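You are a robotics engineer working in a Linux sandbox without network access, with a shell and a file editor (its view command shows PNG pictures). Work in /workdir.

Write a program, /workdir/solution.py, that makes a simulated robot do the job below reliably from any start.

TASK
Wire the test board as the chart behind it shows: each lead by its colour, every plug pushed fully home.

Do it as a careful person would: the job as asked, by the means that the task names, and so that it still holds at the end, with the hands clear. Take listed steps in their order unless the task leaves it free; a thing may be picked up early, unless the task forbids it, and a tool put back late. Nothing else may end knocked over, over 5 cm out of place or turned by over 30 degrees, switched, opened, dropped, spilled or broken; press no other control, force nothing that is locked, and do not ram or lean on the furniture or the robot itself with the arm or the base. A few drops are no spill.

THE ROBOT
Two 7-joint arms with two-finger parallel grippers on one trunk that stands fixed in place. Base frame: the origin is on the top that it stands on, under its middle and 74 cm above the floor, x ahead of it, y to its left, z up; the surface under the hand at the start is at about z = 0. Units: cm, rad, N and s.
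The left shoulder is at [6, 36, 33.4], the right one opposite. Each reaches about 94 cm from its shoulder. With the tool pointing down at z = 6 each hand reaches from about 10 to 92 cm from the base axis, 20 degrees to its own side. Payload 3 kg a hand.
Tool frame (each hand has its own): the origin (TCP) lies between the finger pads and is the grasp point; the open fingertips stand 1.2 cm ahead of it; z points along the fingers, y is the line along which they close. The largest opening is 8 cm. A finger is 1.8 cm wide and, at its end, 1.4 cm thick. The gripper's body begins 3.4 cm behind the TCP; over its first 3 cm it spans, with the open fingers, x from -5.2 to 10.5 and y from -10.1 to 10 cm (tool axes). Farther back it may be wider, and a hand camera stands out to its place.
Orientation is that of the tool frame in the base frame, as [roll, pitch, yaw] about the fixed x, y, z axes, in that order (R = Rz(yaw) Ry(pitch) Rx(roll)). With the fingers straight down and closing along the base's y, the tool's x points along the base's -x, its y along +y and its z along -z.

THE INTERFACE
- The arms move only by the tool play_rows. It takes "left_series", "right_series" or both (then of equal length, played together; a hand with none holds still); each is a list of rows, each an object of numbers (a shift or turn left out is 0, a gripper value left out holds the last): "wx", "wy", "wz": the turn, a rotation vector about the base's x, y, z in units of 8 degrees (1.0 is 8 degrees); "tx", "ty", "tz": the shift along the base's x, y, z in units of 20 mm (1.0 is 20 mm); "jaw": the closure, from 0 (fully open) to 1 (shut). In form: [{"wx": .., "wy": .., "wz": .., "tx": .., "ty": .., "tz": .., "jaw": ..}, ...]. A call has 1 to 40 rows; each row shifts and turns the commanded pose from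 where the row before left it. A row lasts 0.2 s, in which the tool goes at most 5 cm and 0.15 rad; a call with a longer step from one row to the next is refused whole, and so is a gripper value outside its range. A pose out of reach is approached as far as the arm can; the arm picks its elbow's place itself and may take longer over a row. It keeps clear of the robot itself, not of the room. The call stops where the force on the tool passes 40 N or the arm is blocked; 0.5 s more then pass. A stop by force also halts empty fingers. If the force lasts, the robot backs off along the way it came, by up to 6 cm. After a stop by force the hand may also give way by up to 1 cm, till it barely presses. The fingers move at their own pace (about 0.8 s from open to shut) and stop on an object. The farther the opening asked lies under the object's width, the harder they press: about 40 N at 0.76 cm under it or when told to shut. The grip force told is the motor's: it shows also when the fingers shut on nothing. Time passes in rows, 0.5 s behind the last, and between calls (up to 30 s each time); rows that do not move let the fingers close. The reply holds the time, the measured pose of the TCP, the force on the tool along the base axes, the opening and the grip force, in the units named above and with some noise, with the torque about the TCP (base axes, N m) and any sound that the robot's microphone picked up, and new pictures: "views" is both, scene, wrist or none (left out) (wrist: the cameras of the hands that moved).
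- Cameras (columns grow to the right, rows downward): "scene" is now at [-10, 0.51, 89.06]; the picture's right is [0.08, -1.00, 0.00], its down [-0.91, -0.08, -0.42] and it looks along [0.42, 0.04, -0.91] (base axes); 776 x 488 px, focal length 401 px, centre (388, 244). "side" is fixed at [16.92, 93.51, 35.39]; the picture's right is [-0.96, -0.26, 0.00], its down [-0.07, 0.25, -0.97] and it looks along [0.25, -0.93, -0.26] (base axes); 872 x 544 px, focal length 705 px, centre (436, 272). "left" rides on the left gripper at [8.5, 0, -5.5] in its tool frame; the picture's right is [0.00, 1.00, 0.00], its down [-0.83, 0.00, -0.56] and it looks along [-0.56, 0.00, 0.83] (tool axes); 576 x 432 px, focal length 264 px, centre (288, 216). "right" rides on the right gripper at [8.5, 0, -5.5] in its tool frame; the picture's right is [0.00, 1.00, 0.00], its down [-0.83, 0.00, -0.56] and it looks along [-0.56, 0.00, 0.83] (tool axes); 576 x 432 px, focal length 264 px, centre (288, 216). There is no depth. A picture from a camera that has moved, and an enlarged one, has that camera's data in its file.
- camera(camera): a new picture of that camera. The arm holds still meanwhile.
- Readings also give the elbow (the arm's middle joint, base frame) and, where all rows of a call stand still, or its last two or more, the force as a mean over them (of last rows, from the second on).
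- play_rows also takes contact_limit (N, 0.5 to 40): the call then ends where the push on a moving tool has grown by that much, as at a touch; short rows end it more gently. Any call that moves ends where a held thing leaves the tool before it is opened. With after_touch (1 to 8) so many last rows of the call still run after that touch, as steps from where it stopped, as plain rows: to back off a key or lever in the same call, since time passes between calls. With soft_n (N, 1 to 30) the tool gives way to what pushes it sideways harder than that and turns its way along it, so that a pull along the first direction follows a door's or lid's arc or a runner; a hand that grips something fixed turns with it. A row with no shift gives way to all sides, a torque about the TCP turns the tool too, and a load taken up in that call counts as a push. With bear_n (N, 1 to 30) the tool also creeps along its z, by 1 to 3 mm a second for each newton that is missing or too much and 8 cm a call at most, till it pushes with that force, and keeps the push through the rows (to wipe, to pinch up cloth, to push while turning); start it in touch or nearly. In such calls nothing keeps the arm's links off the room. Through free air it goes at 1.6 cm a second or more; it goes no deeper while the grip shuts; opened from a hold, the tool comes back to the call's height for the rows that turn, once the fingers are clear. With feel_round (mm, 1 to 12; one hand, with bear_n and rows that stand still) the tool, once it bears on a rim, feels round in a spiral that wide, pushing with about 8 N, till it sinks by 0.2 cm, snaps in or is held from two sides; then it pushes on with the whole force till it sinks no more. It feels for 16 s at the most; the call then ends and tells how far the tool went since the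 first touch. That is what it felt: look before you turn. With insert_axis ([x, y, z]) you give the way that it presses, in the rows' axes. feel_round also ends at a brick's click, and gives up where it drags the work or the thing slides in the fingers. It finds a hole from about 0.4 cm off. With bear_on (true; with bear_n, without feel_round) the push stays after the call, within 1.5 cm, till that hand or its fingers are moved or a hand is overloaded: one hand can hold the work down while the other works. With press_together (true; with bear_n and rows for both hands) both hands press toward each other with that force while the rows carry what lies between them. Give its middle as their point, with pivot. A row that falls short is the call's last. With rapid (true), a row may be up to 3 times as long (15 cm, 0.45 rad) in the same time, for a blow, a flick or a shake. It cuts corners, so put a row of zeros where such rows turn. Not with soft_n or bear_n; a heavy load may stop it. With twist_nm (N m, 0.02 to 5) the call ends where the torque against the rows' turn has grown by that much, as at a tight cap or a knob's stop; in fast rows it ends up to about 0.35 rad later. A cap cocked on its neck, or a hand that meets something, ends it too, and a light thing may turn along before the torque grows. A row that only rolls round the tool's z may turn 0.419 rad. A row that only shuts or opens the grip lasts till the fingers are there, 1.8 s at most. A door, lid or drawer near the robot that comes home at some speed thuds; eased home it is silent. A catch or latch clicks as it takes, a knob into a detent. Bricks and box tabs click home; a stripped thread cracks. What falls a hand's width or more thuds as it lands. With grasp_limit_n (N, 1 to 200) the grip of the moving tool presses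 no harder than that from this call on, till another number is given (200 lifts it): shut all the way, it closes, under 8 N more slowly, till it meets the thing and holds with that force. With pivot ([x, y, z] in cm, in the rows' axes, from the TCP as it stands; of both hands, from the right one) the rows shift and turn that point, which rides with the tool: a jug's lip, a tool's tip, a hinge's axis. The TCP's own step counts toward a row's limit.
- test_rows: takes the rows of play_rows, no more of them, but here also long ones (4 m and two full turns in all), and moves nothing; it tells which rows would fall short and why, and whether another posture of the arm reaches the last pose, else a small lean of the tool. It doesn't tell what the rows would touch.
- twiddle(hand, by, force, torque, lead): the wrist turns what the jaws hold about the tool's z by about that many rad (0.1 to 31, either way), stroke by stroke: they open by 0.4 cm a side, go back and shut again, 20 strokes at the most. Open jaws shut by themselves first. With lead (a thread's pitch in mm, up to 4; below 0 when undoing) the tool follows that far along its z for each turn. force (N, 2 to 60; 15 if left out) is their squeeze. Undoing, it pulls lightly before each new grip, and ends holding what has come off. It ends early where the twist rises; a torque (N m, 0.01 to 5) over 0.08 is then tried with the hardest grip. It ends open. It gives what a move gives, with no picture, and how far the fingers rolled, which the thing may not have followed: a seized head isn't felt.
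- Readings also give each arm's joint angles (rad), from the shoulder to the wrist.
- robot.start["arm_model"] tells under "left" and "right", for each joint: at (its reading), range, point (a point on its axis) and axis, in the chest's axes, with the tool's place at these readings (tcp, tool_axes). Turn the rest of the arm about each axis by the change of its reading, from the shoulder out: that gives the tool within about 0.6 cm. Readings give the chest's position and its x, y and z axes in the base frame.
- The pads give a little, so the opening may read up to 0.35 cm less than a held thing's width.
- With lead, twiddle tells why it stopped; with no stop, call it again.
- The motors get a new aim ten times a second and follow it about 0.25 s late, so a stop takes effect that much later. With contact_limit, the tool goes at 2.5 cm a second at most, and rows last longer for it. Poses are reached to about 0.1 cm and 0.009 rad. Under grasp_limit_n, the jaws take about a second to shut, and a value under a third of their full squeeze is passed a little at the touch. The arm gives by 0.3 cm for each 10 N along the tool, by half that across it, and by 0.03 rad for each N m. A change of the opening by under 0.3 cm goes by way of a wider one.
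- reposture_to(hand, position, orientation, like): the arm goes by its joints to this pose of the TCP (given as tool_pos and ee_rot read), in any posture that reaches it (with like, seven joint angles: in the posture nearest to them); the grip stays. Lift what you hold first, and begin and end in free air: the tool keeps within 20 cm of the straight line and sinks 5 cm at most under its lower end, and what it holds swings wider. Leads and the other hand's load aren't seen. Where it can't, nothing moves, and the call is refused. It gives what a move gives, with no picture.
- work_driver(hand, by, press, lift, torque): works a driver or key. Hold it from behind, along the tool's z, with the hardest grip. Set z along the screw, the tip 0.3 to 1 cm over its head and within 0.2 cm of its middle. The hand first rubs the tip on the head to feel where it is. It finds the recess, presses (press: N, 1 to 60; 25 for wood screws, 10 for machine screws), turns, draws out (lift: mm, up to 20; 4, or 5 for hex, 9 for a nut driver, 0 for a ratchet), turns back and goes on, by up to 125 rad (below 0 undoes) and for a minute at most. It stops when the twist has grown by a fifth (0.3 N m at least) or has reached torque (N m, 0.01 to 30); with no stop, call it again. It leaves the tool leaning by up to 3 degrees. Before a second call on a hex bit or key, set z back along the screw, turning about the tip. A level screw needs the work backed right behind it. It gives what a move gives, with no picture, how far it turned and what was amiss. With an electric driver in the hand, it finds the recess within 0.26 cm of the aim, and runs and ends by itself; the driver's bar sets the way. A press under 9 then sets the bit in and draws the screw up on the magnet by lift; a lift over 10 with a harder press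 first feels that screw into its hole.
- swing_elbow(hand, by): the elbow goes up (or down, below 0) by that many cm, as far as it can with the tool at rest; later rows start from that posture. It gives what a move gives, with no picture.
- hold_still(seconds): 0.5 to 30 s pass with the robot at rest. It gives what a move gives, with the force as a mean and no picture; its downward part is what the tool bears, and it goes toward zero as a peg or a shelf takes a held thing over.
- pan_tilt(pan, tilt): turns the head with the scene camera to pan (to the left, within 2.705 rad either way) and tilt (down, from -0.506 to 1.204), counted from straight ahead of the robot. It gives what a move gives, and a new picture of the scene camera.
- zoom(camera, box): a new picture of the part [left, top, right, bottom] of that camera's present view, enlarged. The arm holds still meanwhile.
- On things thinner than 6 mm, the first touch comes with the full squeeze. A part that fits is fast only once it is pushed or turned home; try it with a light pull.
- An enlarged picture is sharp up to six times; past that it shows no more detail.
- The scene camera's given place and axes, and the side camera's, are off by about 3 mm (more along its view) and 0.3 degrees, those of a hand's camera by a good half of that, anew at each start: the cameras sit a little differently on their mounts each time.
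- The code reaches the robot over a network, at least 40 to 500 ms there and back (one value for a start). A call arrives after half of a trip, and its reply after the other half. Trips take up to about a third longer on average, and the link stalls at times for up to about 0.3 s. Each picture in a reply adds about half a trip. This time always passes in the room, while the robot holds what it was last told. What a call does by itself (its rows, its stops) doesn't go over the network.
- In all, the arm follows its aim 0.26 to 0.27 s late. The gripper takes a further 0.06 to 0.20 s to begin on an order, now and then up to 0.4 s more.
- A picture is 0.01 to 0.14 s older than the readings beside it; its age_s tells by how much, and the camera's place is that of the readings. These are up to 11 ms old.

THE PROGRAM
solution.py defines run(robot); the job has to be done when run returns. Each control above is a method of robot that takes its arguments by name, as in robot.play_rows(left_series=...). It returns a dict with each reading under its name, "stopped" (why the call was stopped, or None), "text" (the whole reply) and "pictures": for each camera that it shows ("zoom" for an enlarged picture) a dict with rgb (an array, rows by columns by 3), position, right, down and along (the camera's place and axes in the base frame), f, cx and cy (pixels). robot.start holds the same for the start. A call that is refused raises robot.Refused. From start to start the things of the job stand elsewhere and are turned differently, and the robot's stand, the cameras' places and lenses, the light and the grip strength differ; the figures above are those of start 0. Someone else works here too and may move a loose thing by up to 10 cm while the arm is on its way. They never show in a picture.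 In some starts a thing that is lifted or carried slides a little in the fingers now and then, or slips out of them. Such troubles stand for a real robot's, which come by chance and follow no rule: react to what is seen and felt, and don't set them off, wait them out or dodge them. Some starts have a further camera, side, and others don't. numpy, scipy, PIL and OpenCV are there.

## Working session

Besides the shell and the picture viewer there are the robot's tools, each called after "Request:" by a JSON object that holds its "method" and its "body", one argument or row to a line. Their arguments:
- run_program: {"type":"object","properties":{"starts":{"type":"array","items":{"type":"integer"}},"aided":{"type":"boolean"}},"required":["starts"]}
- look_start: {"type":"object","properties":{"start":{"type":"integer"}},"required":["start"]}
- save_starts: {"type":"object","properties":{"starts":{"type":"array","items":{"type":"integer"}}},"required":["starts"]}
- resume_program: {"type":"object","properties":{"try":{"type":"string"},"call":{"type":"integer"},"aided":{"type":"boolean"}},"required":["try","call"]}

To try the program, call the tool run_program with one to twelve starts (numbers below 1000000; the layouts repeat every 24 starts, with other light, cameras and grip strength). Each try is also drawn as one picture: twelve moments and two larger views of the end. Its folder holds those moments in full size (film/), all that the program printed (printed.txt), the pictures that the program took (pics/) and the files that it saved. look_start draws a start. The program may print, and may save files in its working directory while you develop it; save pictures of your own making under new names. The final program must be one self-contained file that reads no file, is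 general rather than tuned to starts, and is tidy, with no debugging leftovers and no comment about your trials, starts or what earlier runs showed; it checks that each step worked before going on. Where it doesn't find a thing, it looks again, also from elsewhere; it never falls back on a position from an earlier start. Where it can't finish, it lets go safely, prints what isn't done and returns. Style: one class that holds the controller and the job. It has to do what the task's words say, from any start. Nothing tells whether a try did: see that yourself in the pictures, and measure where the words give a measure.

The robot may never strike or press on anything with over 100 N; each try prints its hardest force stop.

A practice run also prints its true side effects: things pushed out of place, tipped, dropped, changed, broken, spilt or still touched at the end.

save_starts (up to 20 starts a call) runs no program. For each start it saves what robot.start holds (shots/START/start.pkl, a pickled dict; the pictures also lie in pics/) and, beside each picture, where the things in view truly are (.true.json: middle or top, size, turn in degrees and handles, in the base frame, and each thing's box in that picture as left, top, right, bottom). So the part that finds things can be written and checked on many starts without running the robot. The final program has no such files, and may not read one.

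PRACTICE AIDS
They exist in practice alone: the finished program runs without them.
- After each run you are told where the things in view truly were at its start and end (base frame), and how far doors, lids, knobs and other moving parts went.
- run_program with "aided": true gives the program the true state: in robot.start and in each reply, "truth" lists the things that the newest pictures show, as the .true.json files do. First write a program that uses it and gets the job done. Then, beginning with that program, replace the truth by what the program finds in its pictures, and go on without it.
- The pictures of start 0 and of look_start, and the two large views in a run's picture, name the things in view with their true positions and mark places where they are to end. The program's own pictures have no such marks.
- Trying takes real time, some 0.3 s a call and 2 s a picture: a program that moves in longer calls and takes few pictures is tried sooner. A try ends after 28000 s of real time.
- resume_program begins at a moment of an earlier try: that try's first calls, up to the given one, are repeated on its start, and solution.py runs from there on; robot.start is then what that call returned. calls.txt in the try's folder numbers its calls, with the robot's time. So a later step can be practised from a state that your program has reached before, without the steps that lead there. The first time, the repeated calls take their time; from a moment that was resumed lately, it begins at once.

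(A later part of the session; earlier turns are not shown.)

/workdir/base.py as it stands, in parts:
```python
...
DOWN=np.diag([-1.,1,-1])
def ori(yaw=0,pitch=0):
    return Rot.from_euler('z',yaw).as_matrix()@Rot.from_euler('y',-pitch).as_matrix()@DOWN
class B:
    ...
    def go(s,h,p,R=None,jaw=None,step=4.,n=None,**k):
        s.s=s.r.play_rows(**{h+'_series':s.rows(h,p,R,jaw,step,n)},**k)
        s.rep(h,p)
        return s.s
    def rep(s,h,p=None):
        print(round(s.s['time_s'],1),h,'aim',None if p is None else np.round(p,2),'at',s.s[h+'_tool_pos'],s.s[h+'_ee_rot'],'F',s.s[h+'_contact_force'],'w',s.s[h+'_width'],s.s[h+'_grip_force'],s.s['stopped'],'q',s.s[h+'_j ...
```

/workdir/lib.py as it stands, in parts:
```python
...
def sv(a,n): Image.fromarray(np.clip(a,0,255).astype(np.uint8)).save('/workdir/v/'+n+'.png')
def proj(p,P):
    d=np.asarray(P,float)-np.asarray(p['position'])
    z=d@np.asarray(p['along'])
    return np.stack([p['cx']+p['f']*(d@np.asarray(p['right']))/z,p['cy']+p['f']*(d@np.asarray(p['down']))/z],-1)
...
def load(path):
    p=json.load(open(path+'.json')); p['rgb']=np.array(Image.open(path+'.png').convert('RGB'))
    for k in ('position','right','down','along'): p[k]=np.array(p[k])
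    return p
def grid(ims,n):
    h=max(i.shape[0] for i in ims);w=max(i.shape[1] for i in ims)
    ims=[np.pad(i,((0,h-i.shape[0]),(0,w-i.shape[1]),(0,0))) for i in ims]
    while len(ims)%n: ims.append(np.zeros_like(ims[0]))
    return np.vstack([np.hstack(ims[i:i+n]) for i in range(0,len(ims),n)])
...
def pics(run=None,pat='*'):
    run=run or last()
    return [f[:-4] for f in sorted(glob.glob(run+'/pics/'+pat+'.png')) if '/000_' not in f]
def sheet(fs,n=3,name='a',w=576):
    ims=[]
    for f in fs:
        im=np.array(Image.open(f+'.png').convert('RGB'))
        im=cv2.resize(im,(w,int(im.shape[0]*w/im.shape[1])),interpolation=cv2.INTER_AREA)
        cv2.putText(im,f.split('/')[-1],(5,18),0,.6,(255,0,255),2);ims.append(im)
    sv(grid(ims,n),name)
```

View /workdir/v/a.png

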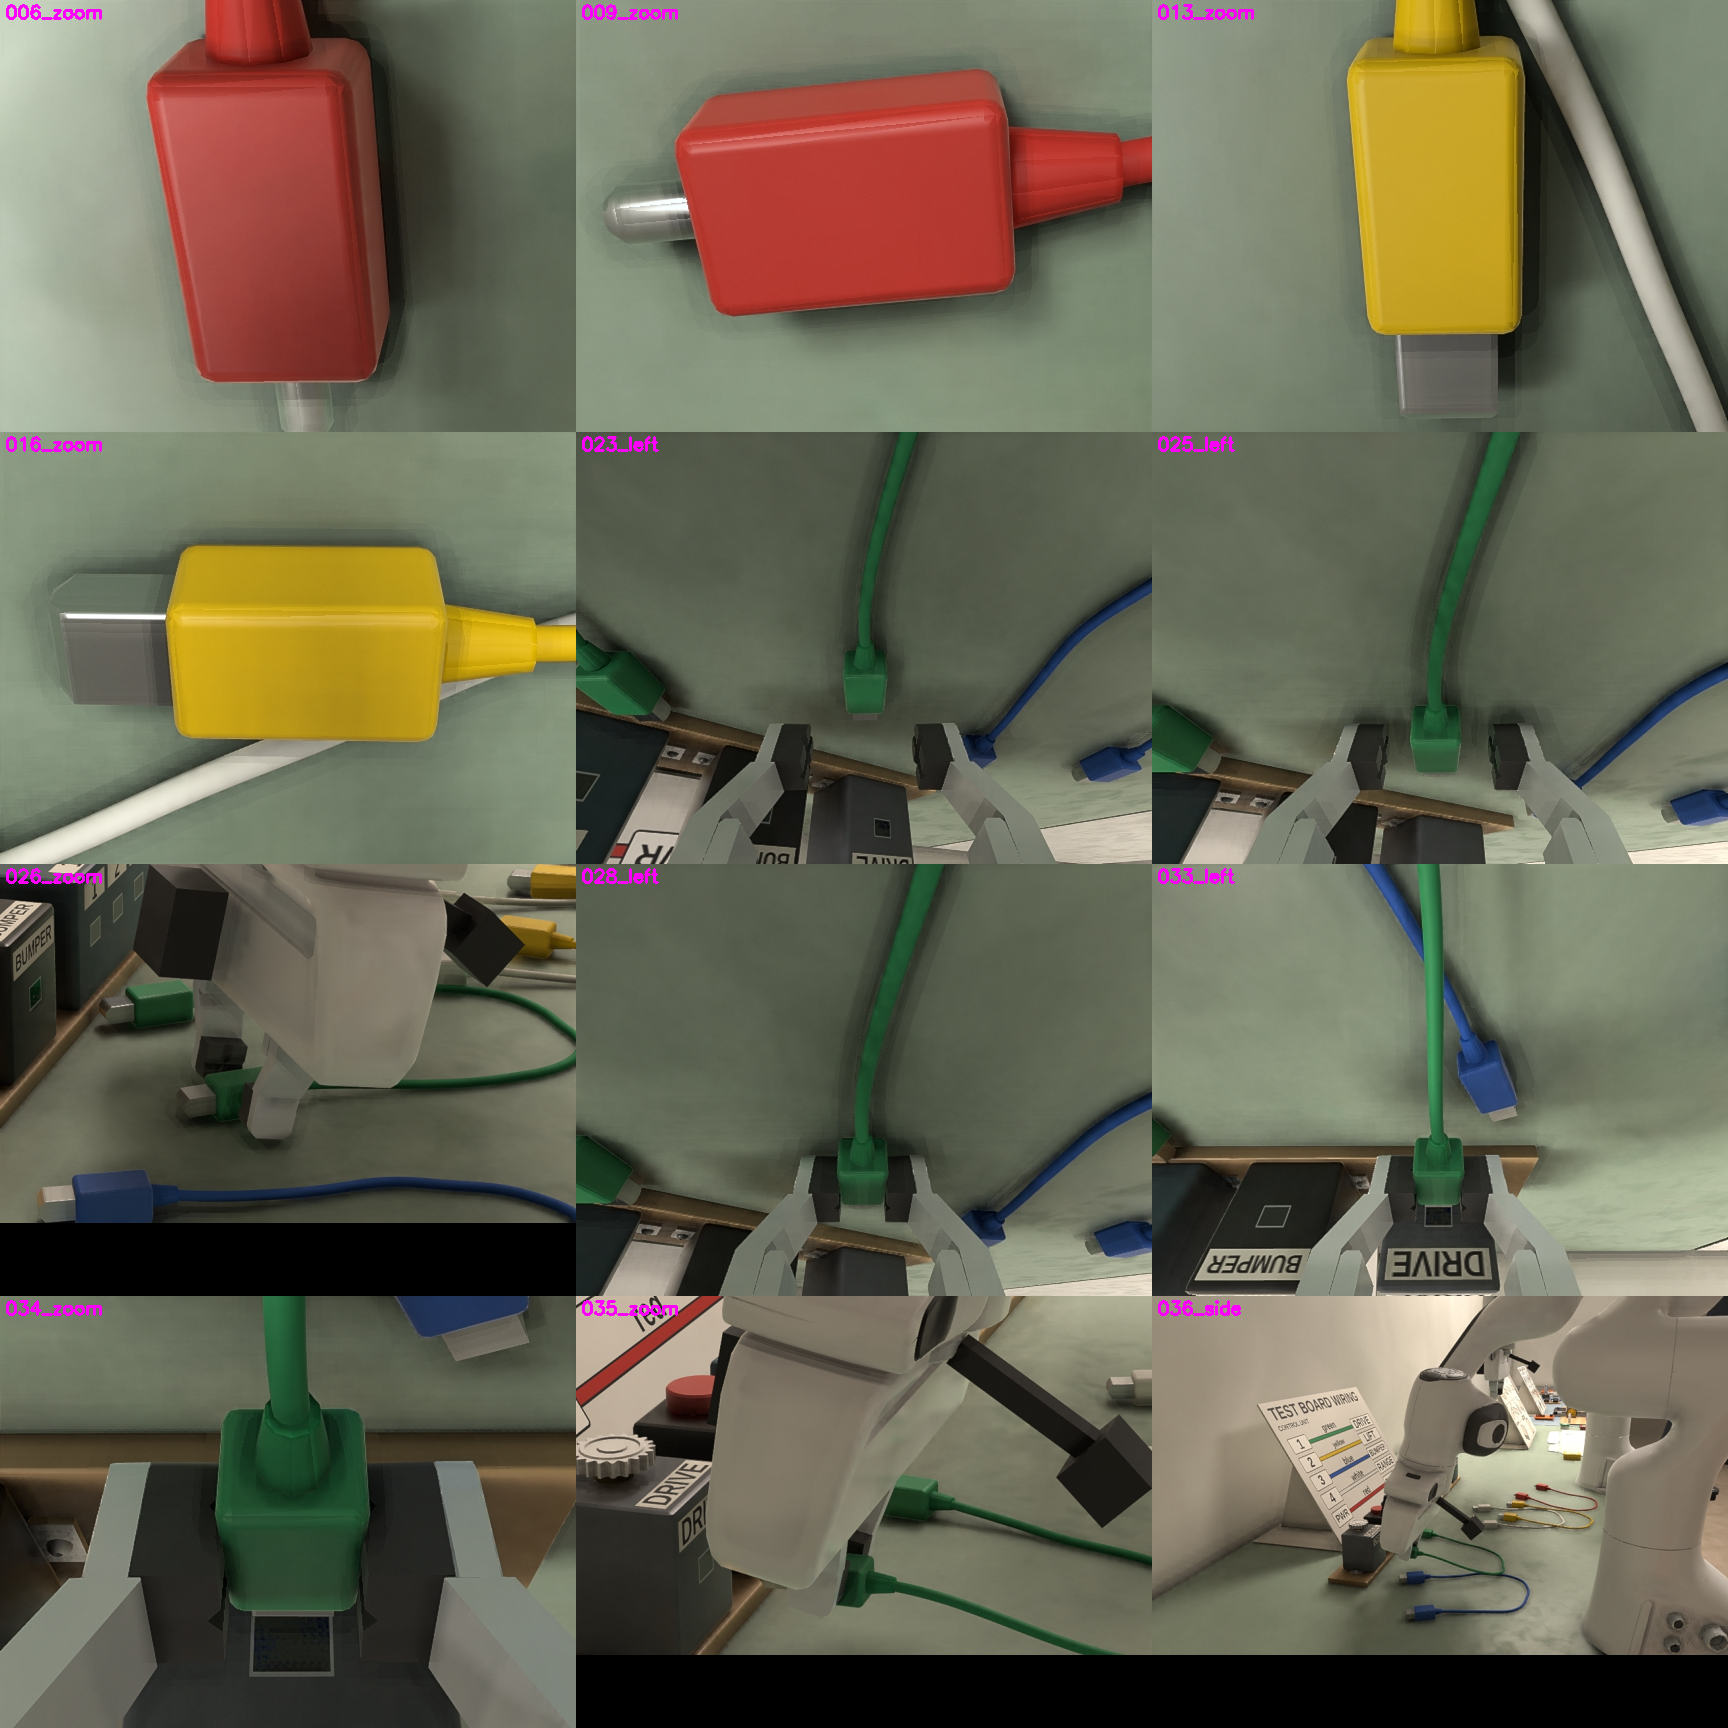

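```bash
cd /workdir; tail -5 runs/005_start0/calls.txt; python3 -c "
from lib import *
L=lambda n:load('runs/005_start0/pics/'+n)
ims=[]
def rot(p,c,yaw,z,s=70):
    a=np.arange(-3.5,3.5,1/s);b=np.arange(-1.5,1.5,1/s)
    B,A=np.meshgrid(b,a,indexing='ij');y=np.radians(yaw)
    P=np.stack([c[0]+A*np.cos(y)+B*np.sin(y),c[1]+A*np.sin(y)-B*np.cos(y),0*A+z],-1)
    uv=proj(p,P).astype(np.float32)
    im=cv2.remap(p['rgb'],uv[...,0]-.5,uv[...,1]-.5,cv2.INTER_CUBIC)
    for t in np.arange(-3.5,3.5,.5): cv2.line(im,(int((t+3.5)*s),0),(int((t+3.5)*s),12 if t%1 else 25),(0,0,255))
    for t in np.arange(-1.5,1.5,.5): cv2.line(im,(0,int((t+1.5)*s)),(12 if t%1 else 25,int((t+1.5)*s)),(0,0,255))
    return im
for z in (1.45,1.15,.75):
  ims+=[rot(L('013_zoom'),(26.4,-10.4),-5,z),rot(L('016_zoom'),(26.4,-10.4),-5,z),rot(L('009_zoom'),(26,-17.2),-25,z)]
sv(grid(ims,3),'a')
"
cat base.py - > solution.py <<'E'
def run(robot):
    b=B(robot); h='left'
    def rel(d,n=1,z=0,**k):
        p0=np.array(b.s['left_tool_pos'])
        rows=[dict(tx=d[0]/2/n,ty=d[1]/2/n,tz=d[2]/2/n)]*n+[{'tx':0}]*z
        b.s=robot.play_rows(left_series=rows,**k)
        print(b.s['time_s'],d,n,z,np.round(np.array(b.s['left_tool_pos'])-p0,2),b.s['left_tool_pos'],b.s['left_ee_rot'],b.s['left_contact_force'],b.s['stopped'])
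    for i in range(3): rel([0,0,0])
    for i in range(3):
        b.s=robot.hold_still(seconds=1);b.rep(h)
    for d in ([0,0,.1],[0,0,.1],[0,0,.1],[0,0,-.1],[0,0,-.1],[0,0,-.1],[0,.1,0],[0,.1,0],[0,-.1,0],[0,-.1,0],[0,0,.03],[0,0,.03],[0,0,.03],[0,0,-.09]):
        rel(d)
    for d in ([-2,0,0],[2,0,0],[0,2,0],[0,-2,0],[0,0,2],[0,0,-2]):
        rel(d);rel([0,0,0],1,3)
    for d in ([-2,0,0],[2,0,0],[0,2,0],[0,-2,0],[0,0,2],[0,0,-2]):
        rel(d,5,3)
    print(b.s['text']); print(b.s.keys())
E
```

```text
28 34.8 s camera
29 35.0 s zoom
30 35.2 s zoom
31 35.5 s camera
32 35.7 s camera
```

View /workdir/v/a.png

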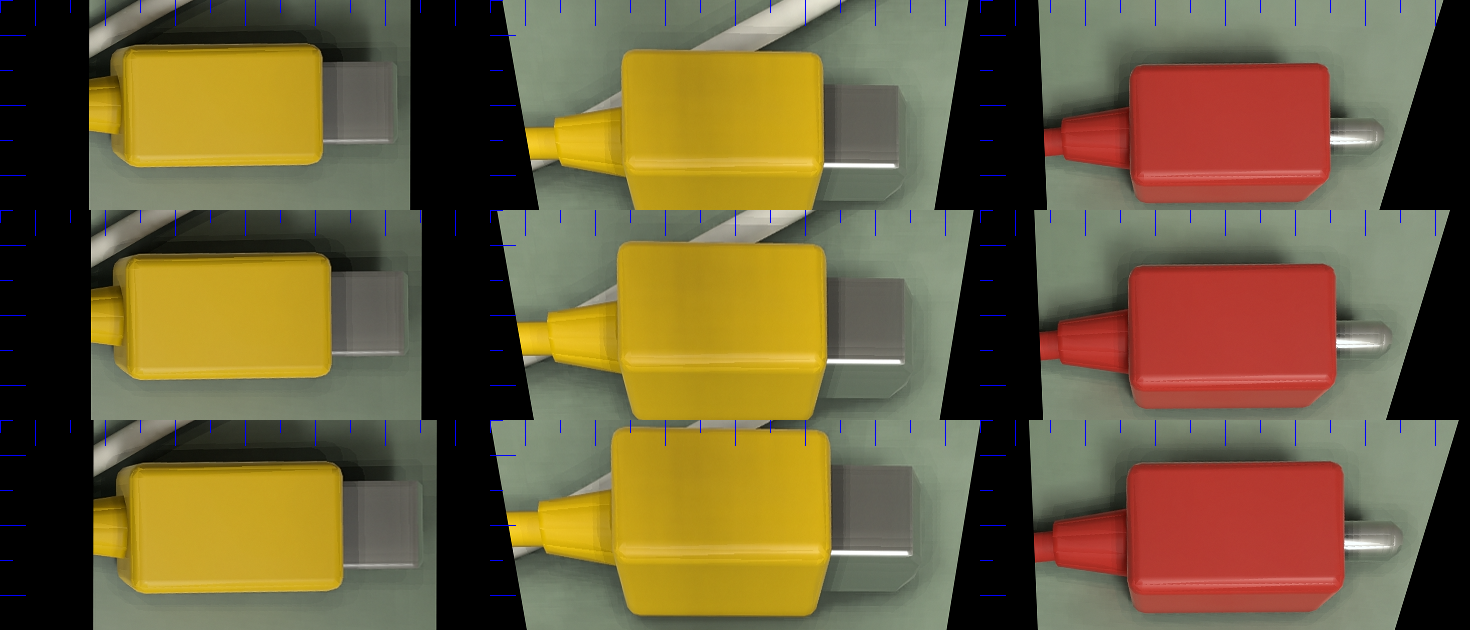

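Request:
{"method": "resume_program", "body": {
  "try": "005_start0",
  "call": 27
}}

```text
start 0: the program ran to its end; ended at 82 s after 38 calls; force stops 0; side effects: test green lead a is still touched; picture: runs/006_start0/film.png
truly, at the start (base frame, cm): green lead middle [29.9, 10.4, 0.3]; green plug middle [36.0, 20.1, 0.8], turned -54.0 degrees; green plug middle [42.1, 11.6, 0.8], turned -54.0 degrees; yellow lead middle [16.2, -4.6, 0.5]; yellow plug middle [27.2, -1.6, 0.8], turned -100.0 degrees; yellow plug middle [26.4, -10.4, 0.8], turned -95.0 degrees; blue lead middle [26.5, 30.4, 0.3]; blue plug middle [34.0, 39.6, 0.8], turned -65.0 degrees; blue plug middle [38.3, 30.2, 0.8], turned -65.0 degrees; white lead middle [22.0, -4.0, 0.3]; white plug middle [30.7, 4.0, 0.8], turned -76.0 degrees; white plug middle [33.7, -6.0, 0.8], turned -72.0 degrees; red lead middle [14.3, -17.6, 0.3]; red plug middle [26.0, -17.2, 0.8], turned -115.0 degrees; red plug middle [21.7, -26.7, 0.8], turned -115.0 degrees; wiring chart middle [64.0, 2.1, 13.3], turned -89.0 degrees
truly, at the end (base frame, cm): green lead middle [30.8, 21.3, 1.2]; green plug middle [39.9, 28.1, 4.1], turned -90.0 degrees; green plug middle [42.2, 12.1, 0.8], turned -103.0 degrees; yellow lead middle [16.2, -4.6, 0.5]; yellow plug middle [27.2, -1.6, 0.8], turned -100.0 degrees; yellow plug middle [26.4, -10.4, 0.8], turned -95.0 degrees; blue lead middle [26.5, 30.4, 0.3]; blue plug middle [34.0, 39.6, 0.8], turned -65.0 degrees; blue plug middle [38.3, 30.2, 0.8], turned -65.0 degrees; white lead middle [22.0, -4.0, 0.3]; white plug middle [30.7, 4.0, 0.8], turned -76.0 degrees; white plug middle [33.7, -6.0, 0.8], turned -72.0 degrees; red lead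 middle [14.3, -17.6, 0.3]; red plug middle [26.0, -17.2, 0.8], turned -115.0 degrees; red plug middle [21.7, -26.7, 0.8], turned -115.0 degrees; wiring chart middle [64.0, 2.1, 13.3], turned -89.0 degrees
0.5, -1.1] None
63.6 [0, 0, 0] 1 3 [-0.01  0.05  0.01] [39.73, 27.91, 4.82] [3.136, 0.208, 3.135] [-0.2, -1.2, -0.1] None
64.5 [0, 0, 2] 1 0 [0.01 0.08 2.04] [39.74, 27.99, 6.86] [3.136, 0.208, 3.135] [-0.4, -1.1, 0.4] None
66.0 [0, 0, 0] 1 3 [ 0.01 -0.01 -0.01] [39.75, 27.98, 6.85] [3.136, 0.208, 3.135] [-0.6, -0.1, -0.5] None
66.9 [0, 0, -2] 1 0 [-0.12  0.02 -2.03] [39.63, 28.0, 4.82] [3.136, 0.208, 3.133] [0.8, 0.3, -0.4] None
68.3 [0, 0, 0] 1 3 [-0.01  0.    0.02] [39.62, 28.0, 4.84] [3.136, 0.208, 3.135] [-0.1, 0.0, -1.2] None
70.6 [-2, 0, 0] 5 3 [-1.99 -0.03 -0.02] [37.63, 27.97, 4.82] [3.136, 0.208, 3.135] [0.0, 0.5, -0.6] None
72.9 [2, 0, 0] 5 3 [2.06 0.07 0.09] [39.69, 28.04, 4.91] [3.136, 0.208, 3.135] [0.8, 0.3, -0.8] None
75.2 [0, 2, 0] 5 3 [ 0.05  1.84 -0.01] [39.74, 29.88, 4.9] [3.136, 0.208, 3.135] [-0.1, -0.1, -0.6] None
77.4 [0, -2, 0] 5 3 [-0.05 -1.9  -0.08] [39.69, 27.98, 4.82] [3.136, 0.208, 3.135] [0.3, 0.9, 0.2] None
79.7 [0, 0, 2] 5 3 [0.05 0.03 2.06] [39.74, 28.01, 6.88] [3.136, 0.208, 3.135] [-1.0, 0.8, -0.5] None
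82.0 [0, 0, -2] 5 3 [-0.02  0.08 -2.01] [39.72, 28.09, 4.87] [3.136, 0.208, 3.135] [-0.3, 0.8, -0.6] None
time_s: 82.0
left_tool_pos: [39.72, 28.09, 4.87]
left_ee_rot: [3.136, 0.208, 3.135]
left_contact_force: [-0.3, 0.8, -0.6]
left_mean force: [-0.15, 0.23, -0.2]
left_torque: [0.01, -0.03, 0.04]
left_width: 1.62
left_grip_force: 40.1
left_joint angles: [-1.407, -0.649, 2.063, 2.745, 1.819, 0.424, -1.016]
left_elbow: [9.78, 12.82, 56.4]
right_tool_pos: [34.89, -30.09, 25.05]
right_ee_rot: [-3.138, 0.009, 3.14]
right_contact_force: [0.0, 0.7, 0.0]
right_mean force: [-0.04, 0.34, 0.15]
right_torque: [-0.01, -0.01, -0.01]
right_width: 8.01
right_grip_force: 0.1
right_joint angles: [-0.538, -0.974, 0.806, 2.908, 0.716, 1.136, -0.351]
right_elbow: [-10.62, -19.03, 55.93]
left joints allow a turn about the tool's z of: [2.618, -3.491]
chest position: [0.01, 0.0, 33.39]
chest axes: [[1.0, 0.0, 0.0], [0.0, 1.0, 0.0], [0.0, 0.0, 1.0]]
head pan, tilt: [0.086, 1.141]
dict_keys(['stopped', 'text', 'time_s', 'left_tool_pos', 'left_ee_rot', 'left_contact_force', 'left_mean force', 'left_torque', 'left_width', 'left_grip_force', 'left_joint angles', 'left_elbow', 'right_tool_pos', 'right_ee_rot', 'right_contact_force', 'right_mean force', 'right_torque', 'right_width', 'right_grip_force', 'right_joint angles', 'right_elbow', "left joints allow a turn about the tool's z of", 'chest position', 'chest axes', 'head pan, tilt', 'pictures'])
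```

```bash
cd /workdir; head -28 runs/006_start0/printed.txt | cut -c1-130
```

```text
35.2 [0, 0, 0] 1 0 [0.   0.02 0.  ] [39.93, 28.03, 4.81] [3.136, 0.208, 3.135] [-0.4, 0.0, 0.3] None
36.0 [0, 0, 0] 1 0 [0. 0. 0.] [39.93, 28.03, 4.81] [3.136, 0.208, 3.135] [-1.2, -0.2, 1.1] None
36.9 [0, 0, 0] 1 0 [0. 0. 0.] [39.93, 28.03, 4.81] [3.136, 0.208, 3.135] [0.0, 0.4, 0.4] None
38.6 left aim None at [39.93, 28.03, 4.81] [3.136, 0.208, 3.135] F [-0.9, 0.7, -0.2] w 1.62 40.3 None q [-1.405, -0.661, 2.061, 2.
40.2 left aim None at [39.93, 28.03, 4.81] [3.136, 0.208, 3.135] F [0.0, -0.1, 0.2] w 1.62 39.9 None q [-1.405, -0.661, 2.061, 2.7
41.9 left aim None at [39.93, 28.03, 4.81] [3.136, 0.208, 3.135] F [0.2, -0.4, 1.1] w 1.62 39.9 None q [-1.405, -0.661, 2.061, 2.7
42.8 [0, 0, 0.1] 1 0 [-0.1  -0.01  0.09] [39.83, 28.02, 4.9] [3.136, 0.21, 3.135] [-0.3, 0.2, -0.5] None
43.6 [0, 0, 0.1] 1 0 [-0.08 -0.05  0.13] [39.75, 27.97, 5.03] [3.136, 0.208, 3.135] [-0.2, -0.2, -0.2] None
44.5 [0, 0, 0.1] 1 0 [0.01 0.03 0.07] [39.76, 28.0, 5.1] [3.136, 0.208, 3.135] [-0.1, 0.6, -0.2] None
45.4 [0, 0, -0.1] 1 0 [0. 0. 0.] [39.76, 28.0, 5.1] [3.136, 0.208, 3.135] [-0.3, -0.5, 0.5] None
46.2 [0, 0, -0.1] 1 0 [ 0.02 -0.03 -0.1 ] [39.78, 27.97, 5.0] [3.136, 0.21, 3.135] [0.4, 0.0, 1.2] None
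47.1 [0, 0, -0.1] 1 0 [-0.09  0.08 -0.08] [39.69, 28.05, 4.92] [3.136, 0.208, 3.135] [-1.1, -0.2, -0.4] None
48.0 [0, 0.1, 0] 1 0 [0.04 0.05 0.02] [39.73, 28.1, 4.94] [3.136, 0.208, 3.135] [0.4, 0.1, -0.4] None
48.9 [0, 0.1, 0] 1 0 [-0.02  0.13 -0.01] [39.71, 28.23, 4.93] [3.136, 0.208, 3.135] [0.5, 0.2, -0.2] None
49.7 [0, -0.1, 0] 1 0 [ 0.01 -0.12 -0.03] [39.72, 28.11, 4.9] [3.136, 0.208, 3.135] [-0.2, -0.8, -0.3] None
50.6 [0, -0.1, 0] 1 0 [-0.01 -0.16 -0.09] [39.71, 27.95, 4.81] [3.136, 0.208, 3.135] [-0.9, -0.6, -0.3] None
51.5 [0, 0, 0.03] 1 0 [0.02 0.03 0.08] [39.73, 27.98, 4.89] [3.136, 0.21, 3.135] [-0.5, -0.1, 0.0] None
52.4 [0, 0, 0.03] 1 0 [ 0.   -0.01 -0.01] [39.73, 27.97, 4.88] [3.136, 0.208, 3.135] [-0.2, 0.9, -0.1] None
53.2 [0, 0, 0.03] 1 0 [0.   0.01 0.12] [39.73, 27.98, 5.0] [3.136, 0.21, 3.135] [0.6, -0.5, -0.2] None
54.1 [0, 0, -0.09] 1 0 [-0.01 -0.01 -0.13] [39.72, 27.97, 4.87] [3.136, 0.208, 3.135] [-0.6, -0.2, -0.4] None
55.0 [-2, 0, 0] 1 0 [-2.04  0.15  0.  ] [37.68, 28.12, 4.87] [3.136, 0.21, 3.135] [-0.2, 0.9, -0.8] None
56.5 [0, 0, 0] 1 3 [ 0.03 -0.11  0.  ] [37.71, 28.01, 4.87] [3.136, 0.208, 3.135] [-0.2, 0.9, 0.0] None
57.3 [2, 0, 0] 1 0 [2.03 0.02 0.06] [39.74, 28.03, 4.93] [3.136, 0.208, 3.133] [-0.4, -0.3, 0.0] None
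59.0 [0, 0, 0] 1 3 [ 0.    0.   -0.02] [39.74, 28.03, 4.91] [3.136, 0.208, 3.135] [0.0, -0.1, 0.0] None
59.8 [0, 2, 0] 1 0 [0.09 1.89 0.08] [39.83, 29.92, 4.99] [3.136, 0.208, 3.135] [-0.3, 0.0, 0.2] None
61.3 [0, 0, 0] 1 3 [ 0.    0.04 -0.01] [39.83, 29.96, 4.98] [3.136, 0.208, 3.135] [-0.3, 0.1, -0.4] None
62.2 [0, -2, 0] 1 0 [-0.09 -2.1  -0.17] [39.74, 27.86, 4.81] [3.136, 0.21, 3.133] [-0.2, -0.5, -1.1] None
63.6 [0, 0, 0] 1 3 [-0.01  0.05  0.01] [39.73, 27.91, 4.82] [3.136, 0.208, 3.135] [-0.2, -1.2, -0.1] None
```

```bash
cd /workdir; cat >> base.py <<'E'
    def rel(b,h,d,n=1,z=0,jaw=None,**k):
        p0=np.array(b.s[h+'_tool_pos'])
        row=dict(tx=d[0]/2/n,ty=d[1]/2/n,tz=d[2]/2/n)
        if jaw is not None: row['jaw']=jaw
        b.s=b.r.play_rows(**{h+'_series':[row]*n+[{'tx':0}]*z},**k)
        extra={a:v for a,v in b.s.items() if not a.startswith(('left_','right_','chest','head','pictures','text','time','stopped','left joints','right joints'))}
        print(b.s['time_s'],d,b.s[h+'_tool_pos'],b.s[h+'_ee_rot'],b.s.get(h+'_mean force',b.s[h+'_contact_force']),b.s[h+'_width'],b.s['stopped'],extra or '')
        return b.s
E
cat base.py - > solution.py <<'E'
def run(robot):
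    b=B(robot); h='left'
    b.rel(h,[2.1,0,0],3,2)
    robot.zoom(camera='left',box=[192,240,384,384])
    for i in range(24):
        s=b.rel(h,[.1,0,0],1,3,contact_limit=30)
        if s['left_contact_force'][0]<-25: break
    print(s['text'])
    robot.zoom(camera='left',box=[192,240,384,384])
    robot.camera(camera='left')
    robot.camera(camera='side')
    for i in range(8):
        s=b.rel(h,[-.1,0,0],1,3,contact_limit=30)
    for i in range(8):
        s=b.rel(h,[.1,0,0],1,3,contact_limit=30)
    b.rel(h,[-.3,0,0],1,3)
    b.rel(h,[0,0,0],3,1,jaw=.75)
    robot.camera(camera='left')
    b.rel(h,[-1,0,4],3,1)
    robot.camera(camera='left')
    robot.zoom(camera='side',box=[270,340,400,420])
E
```

```text
(no output)
```

Request:
{"method": "resume_program", "body": {
  "try": "005_start0",
  "call": 27
}}

```text
start 0: the program ran to its end; ended at 102 s after 51 calls; force stops 0; side effects: none; picture: runs/007_start0/film.png
truly, at the start (base frame, cm): green lead middle [29.9, 10.4, 0.3]; green plug middle [36.0, 20.1, 0.8], turned -54.0 degrees; green plug middle [42.1, 11.6, 0.8], turned -54.0 degrees; yellow lead middle [16.2, -4.6, 0.5]; yellow plug middle [27.2, -1.6, 0.8], turned -100.0 degrees; yellow plug middle [26.4, -10.4, 0.8], turned -95.0 degrees; blue lead middle [26.5, 30.4, 0.3]; blue plug middle [34.0, 39.6, 0.8], turned -65.0 degrees; blue plug middle [38.3, 30.2, 0.8], turned -65.0 degrees; white lead middle [22.0, -4.0, 0.3]; white plug middle [30.7, 4.0, 0.8], turned -76.0 degrees; white plug middle [33.7, -6.0, 0.8], turned -72.0 degrees; red lead middle [14.3, -17.6, 0.3]; red plug middle [26.0, -17.2, 0.8], turned -115.0 degrees; red plug middle [21.7, -26.7, 0.8], turned -115.0 degrees; wiring chart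 middle [64.0, 2.1, 13.3], turned -89.0 degrees
truly, at the end (base frame, cm): green lead middle [32.8, 21.6, 1.2]; green plug middle [43.7, 28.0, 4.0], turned -90.0 degrees; green plug middle [42.2, 12.0, 0.8], turned -99.0 degrees; yellow lead middle [16.2, -4.6, 0.5]; yellow plug middle [27.2, -1.6, 0.8], turned -100.0 degrees; yellow plug middle [26.4, -10.4, 0.8], turned -95.0 degrees; blue lead middle [26.5, 30.4, 0.3]; blue plug middle [34.0, 39.6, 0.8], turned -65.0 degrees; blue plug middle [38.3, 30.2, 0.8], turned -65.0 degrees; white lead middle [22.0, -4.0, 0.3]; white plug middle [30.7, 4.0, 0.8], turned -76.0 degrees; white plug middle [33.7, -6.0, 0.8], turned -72.0 degrees; red lead middle [14.3, -17.6, 0.3]; red plug middle [26.0, -17.2, 0.8], turned -115.0 degrees; red plug middle [21.7, -26.7, 0.8], turned -115.0 degrees; wiring chart middle [64.0, 2.1, 13.3], turned -89.0 degrees
orce: [-22.2, 0.0, 2.1]
left_mean force: [-23.11, -0.37, 2.13]
left_torque: [-0.02, -0.01, 0.0]
left_width: 1.62
left_grip_force: 40.2
left_joint angles: [-1.503, -0.71, 2.073, 2.653, 1.719, 0.475, -0.96]
left_elbow: [11.95, 11.98, 54.79]
right_tool_pos: [34.89, -30.09, 25.05]
right_ee_rot: [-3.138, 0.009, 3.14]
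right_contact_force: [0.3, -0.4, 0.2]
right_mean force: [-0.06, 0.15, 0.12]
right_torque: [0.03, 0.01, 0.02]
right_width: 8.01
right_grip_force: 0.1
right_joint angles: [-0.538, -0.976, 0.808, 2.908, 0.717, 1.136, -0.351]
right_elbow: [-10.65, -19.26, 55.91]
left joints allow a turn about the tool's z of: [2.793, -2.967]
chest position: [0.01, 0.0, 33.39]
chest axes: [[1.0, 0.0, 0.0], [0.0, 1.0, 0.0], [0.0, 0.0, 1.0]]
head pan, tilt: [0.086, 1.141]
73.8 [-0.1, 0, 0] [43.6, 28.01, 4.81] [3.136, 0.203, 3.135] [-19.11, 0.45, -0.97] 1.62 None 
75.3 [-0.1, 0, 0] [43.6, 28.02, 4.8] [3.136, 0.205, 3.133] [-15.55, -1.93, 1.47] 1.62 None 
76.8 [-0.1, 0, 0] [43.6, 28.02, 4.8] [3.137, 0.206, 3.135] [-11.86, -1.6, 1.1] 1.62 None 
78.2 [-0.1, 0, 0] [43.6, 28.02, 4.8] [3.137, 0.208, 3.135] [-8.18, -1.62, 0.69] 1.62 None 
79.7 [-0.1, 0, 0] [43.6, 28.02, 4.79] [3.137, 0.208, 3.135] [-4.62, -0.64, -0.33] 1.62 None 
81.2 [-0.1, 0, 0] [43.6, 28.02, 4.79] [3.136, 0.209, 3.135] [-0.75, -0.21, -0.63] 1.62 None 
82.7 [-0.1, 0, 0] [43.59, 28.01, 4.79] [3.136, 0.211, 3.136] [3.65, 0.06, -0.65] 1.62 None 
84.2 [-0.1, 0, 0] [43.59, 28.01, 4.79] [3.136, 0.211, 3.136] [7.41, 0.73, -0.91] 1.62 None 
85.6 [0.1, 0, 0] [43.59, 28.02, 4.79] [3.138, 0.211, 3.133] [3.73, -1.78, -0.27] 1.62 None 
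87.1 [0.1, 0, 0] [43.59, 28.02, 4.79] [3.136, 0.209, 3.135] [-0.14, -0.08, -0.18] 1.62 None 
88.6 [0.1, 0, 0] [43.59, 28.02, 4.79] [3.136, 0.208, 3.135] [-3.56, -0.08, 0.38] 1.62 None 
90.0 [0.1, 0, 0] [43.6, 28.01, 4.8] [3.137, 0.206, 3.136] [-7.58, 1.47, 0.91] 1.62 None 
91.5 [0.1, 0, 0] [43.6, 28.01, 4.8] [3.137, 0.206, 3.136] [-11.35, 1.06, 1.71] 1.62 None 
93.0 [0.1, 0, 0] [43.6, 28.01, 4.8] [3.136, 0.204, 3.137] [-18.05, 0.25, 2.98] 1.62 None 
94.5 [0.1, 0, 0] [43.6, 28.02, 4.81] [3.136, 0.201, 3.135] [-21.61, 0.26, 0.39] 1.62 None 
96.0 [0.1, 0, 0] [43.6, 28.02, 4.81] [3.138, 0.201, 3.135] [-21.43, 0.5, 0.29] 1.62 None 
97.4 [-0.3, 0, 0] [43.6, 28.01, 4.8] [3.136, 0.204, 3.136] [-10.41, 1.69, -1.73] 1.62 None 
99.3 [0, 0, 0] [43.6, 28.01, 4.8] [3.137, 0.206, 3.137] [0.09, -0.05, -0.26] 2.02 None 
101.0 [-1, 0, 4] [43.03, 27.83, 8.81] [3.137, 0.206, 3.137] [-0.2, -0.2, -0.5] 2.02 None
```

```bash
cd /workdir; cat runs/007*/printed.txt | cut -c1-170 | head -32; python3 -c "
from lib import *
f=pics();print(f)
sheet(f)"
```

```text
36.0 [2.1, 0, 0] [41.81, 27.99, 4.85] [3.136, 0.208, 3.135] [0.52, -0.09, -0.49] 1.62 None 
37.7 [0.1, 0, 0] [41.92, 27.99, 4.84] [3.136, 0.208, 3.135] [-0.38, 0.1, -0.16] 1.62 None 
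39.1 [0.1, 0, 0] [42.02, 28.01, 4.81] [3.136, 0.208, 3.135] [0.24, -0.02, -0.17] 1.62 None 
40.6 [0.1, 0, 0] [42.17, 28.04, 4.87] [3.136, 0.208, 3.135] [0.01, -0.14, -0.24] 1.62 None 
42.1 [0.1, 0, 0] [42.17, 27.92, 4.86] [3.136, 0.208, 3.135] [-0.15, 0.19, -0.01] 1.62 None 
43.6 [0.1, 0, 0] [42.27, 27.96, 4.84] [3.136, 0.208, 3.135] [-0.05, -0.21, -0.16] 1.62 None 
45.0 [0.1, 0, 0] [42.36, 27.93, 4.86] [3.136, 0.208, 3.135] [0.01, -0.12, 0.1] 1.62 None 
46.5 [0.1, 0, 0] [42.52, 27.97, 4.84] [3.136, 0.206, 3.135] [-0.92, -0.13, -2.31] 1.62 None 
48.0 [0.1, 0, 0] [42.56, 28.03, 4.83] [3.136, 0.206, 3.135] [-1.1, -0.79, -3.34] 1.62 None 
49.5 [0.1, 0, 0] [42.6, 28.02, 4.84] [3.138, 0.204, 3.133] [-2.49, -0.85, -2.95] 1.62 None 
51.0 [0.1, 0, 0] [42.71, 28.02, 4.84] [3.136, 0.204, 3.133] [-3.94, -0.91, -2.78] 1.62 None 
52.4 [0.1, 0, 0] [42.83, 28.03, 4.84] [3.136, 0.204, 3.133] [-3.21, -1.03, -3.22] 1.62 None 
53.9 [0.1, 0, 0] [42.94, 27.99, 4.81] [3.136, 0.208, 3.135] [-3.33, 0.28, -0.3] 1.62 None 
55.4 [0.1, 0, 0] [43.0, 28.03, 4.82] [3.136, 0.206, 3.133] [-5.67, -1.31, 0.31] 1.62 None 
56.8 [0.1, 0, 0] [43.03, 28.02, 4.83] [3.135, 0.204, 3.135] [-6.5, 0.43, -2.02] 1.62 None 
58.3 [0.1, 0, 0] [43.08, 28.02, 4.86] [3.137, 0.202, 3.133] [-8.49, -1.46, -1.7] 1.62 None 
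59.8 [0.1, 0, 0] [43.2, 28.03, 4.82] [3.135, 0.204, 3.133] [-11.04, -0.67, 0.83] 1.62 None 
61.3 [0.1, 0, 0] [43.2, 28.03, 4.82] [3.135, 0.204, 3.133] [-11.08, -0.59, 0.91] 1.62 None 
62.7 [0.1, 0, 0] [43.38, 28.01, 4.82] [3.134, 0.206, 3.135] [-8.68, 0.09, 0.54] 1.62 None 
64.2 [0.1, 0, 0] [43.52, 28.0, 4.82] [3.134, 0.206, 3.135] [-9.0, 0.33, 0.55] 1.62 None {'heard': 'snap'}
65.7 [0.1, 0, 0] [43.52, 28.0, 4.82] [3.134, 0.206, 3.135] [-9.01, 0.48, 0.41] 1.62 None 
67.2 [0.1, 0, 0] [43.6, 28.01, 4.81] [3.136, 0.203, 3.135] [-12.38, 0.74, -1.93] 1.62 None 
68.7 [0.1, 0, 0] [43.6, 28.01, 4.8] [3.136, 0.205, 3.135] [-15.64, 0.41, 1.32] 1.62 None 
70.1 [0.1, 0, 0] [43.6, 28.01, 4.8] [3.136, 0.205, 3.135] [-19.0, -0.34, 2.18] 1.62 None 
71.6 [0.1, 0, 0] [43.6, 28.01, 4.81] [3.136, 0.203, 3.135] [-23.11, -0.37, 2.13] 1.62 None 
time_s: 71.6
left_tool_pos: [43.6, 28.01, 4.81]
left_ee_rot: [3.136, 0.203, 3.135]
left_contact_force: [-22.2, 0.0, 2.1]
left_mean force: [-23.11, -0.37, 2.13]
left_torque: [-0.02, -0.01, 0.0]
left_width: 1.62
['/workdir/runs/007_start0/pics/036_zoom', '/workdir/runs/007_start0/pics/067_zoom', '/workdir/runs/007_start0/pics/068_left', '/workdir/runs/007_start0/pics/069_side', '/workdir/runs/007_start0/pics/093_left', '/workdir/runs/007_start0/pics/095_left', '/workdir/runs/007_start0/pics/096_zoom']
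```

View /workdir/v/a.png

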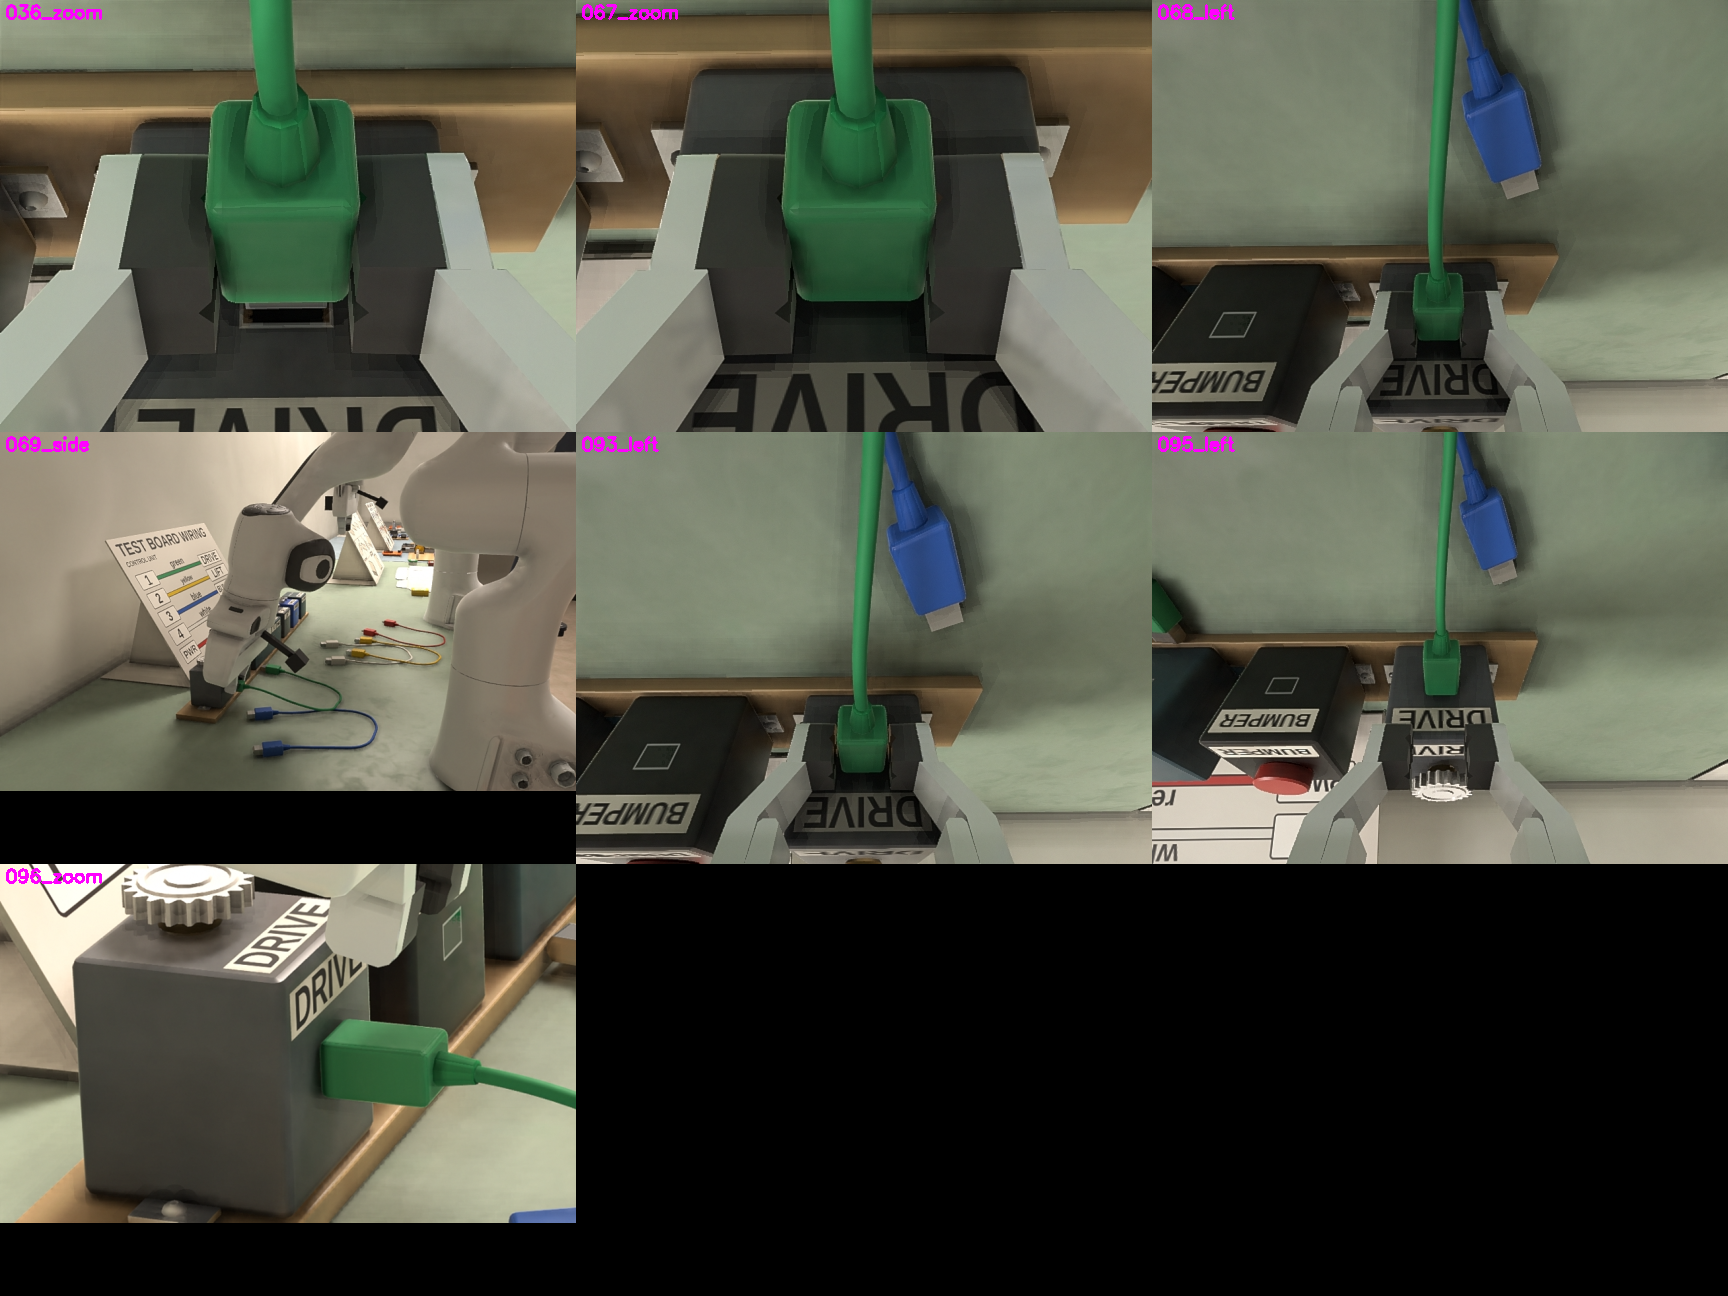

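```bash
cd /workdir; cat >> base.py <<'E'
    def zoomat(b,cam,p,P,zoom):
        d=np.array(P,float)-p['position'];z=d@p['along'];u=p['cx']+p['f']*(d@p['right'])/z;v=p['cy']+p['f']*(d@p['down'])/z
        H,W=p['rgb'].shape[:2];w=W/zoom/2;h=H/zoom/2
        u=np.clip(u,w,W-w);v=np.clip(v,h,H-h)
        return b.r.zoom(camera=cam,box=[float(u-w),float(v-h),float(u+w),float(v+h)])['pictures']['zoom']
E
cat base.py - > solution.py <<'E'
def run(robot):
    b=B(robot)
    T={t['name']:t for t in robot.start['truth']}
    cy=T['wiring chart']['centre'][1]
    L=b.rows('left',[44,42,33],DOWN,n=10);R=b.rows('right',[44,-42,33],DOWN,n=10)
    b.s=robot.play_rows(left_series=L,right_series=R)
    b.s=robot.pan_tilt(pan=0,tilt=1.05);p=b.s['pictures']['scene']
    k=p['f']/330
    b.zoomat('scene',p,[62,cy,12],3.6/k)
    for y in (17,-19): b.zoomat('scene',p,[45,cy+y,4],4.6/k)
    for y in (26,-26): b.zoomat('scene',p,[30,y,0],3.3/k)
    ts=[t for t in robot.start['truth'] if t['name'] in('white plug',)]
    t=min(ts,key=lambda t:t['centre'][0]);c=np.array(t['centre']);yaw=np.radians(t['yaw']+90)
    h='left' if c[1]>0 else 'right'
    R=ori(yaw,np.radians(12))
    b.go(h,[40,np.sign(c[1])*15,22]);b.go(h,c+[0,0,8],R)
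    p=robot.camera(camera=h)['pictures'][h]
    b.zoomat(h,p,c,2.5)
    b.go(h,[38,cy+3,8],ori(0,np.radians(12)))
    p=robot.camera(camera=h)['pictures'][h]
    print(time.time()-t0)
import time;t0=time.time()
E
```

```text
(no output)
```

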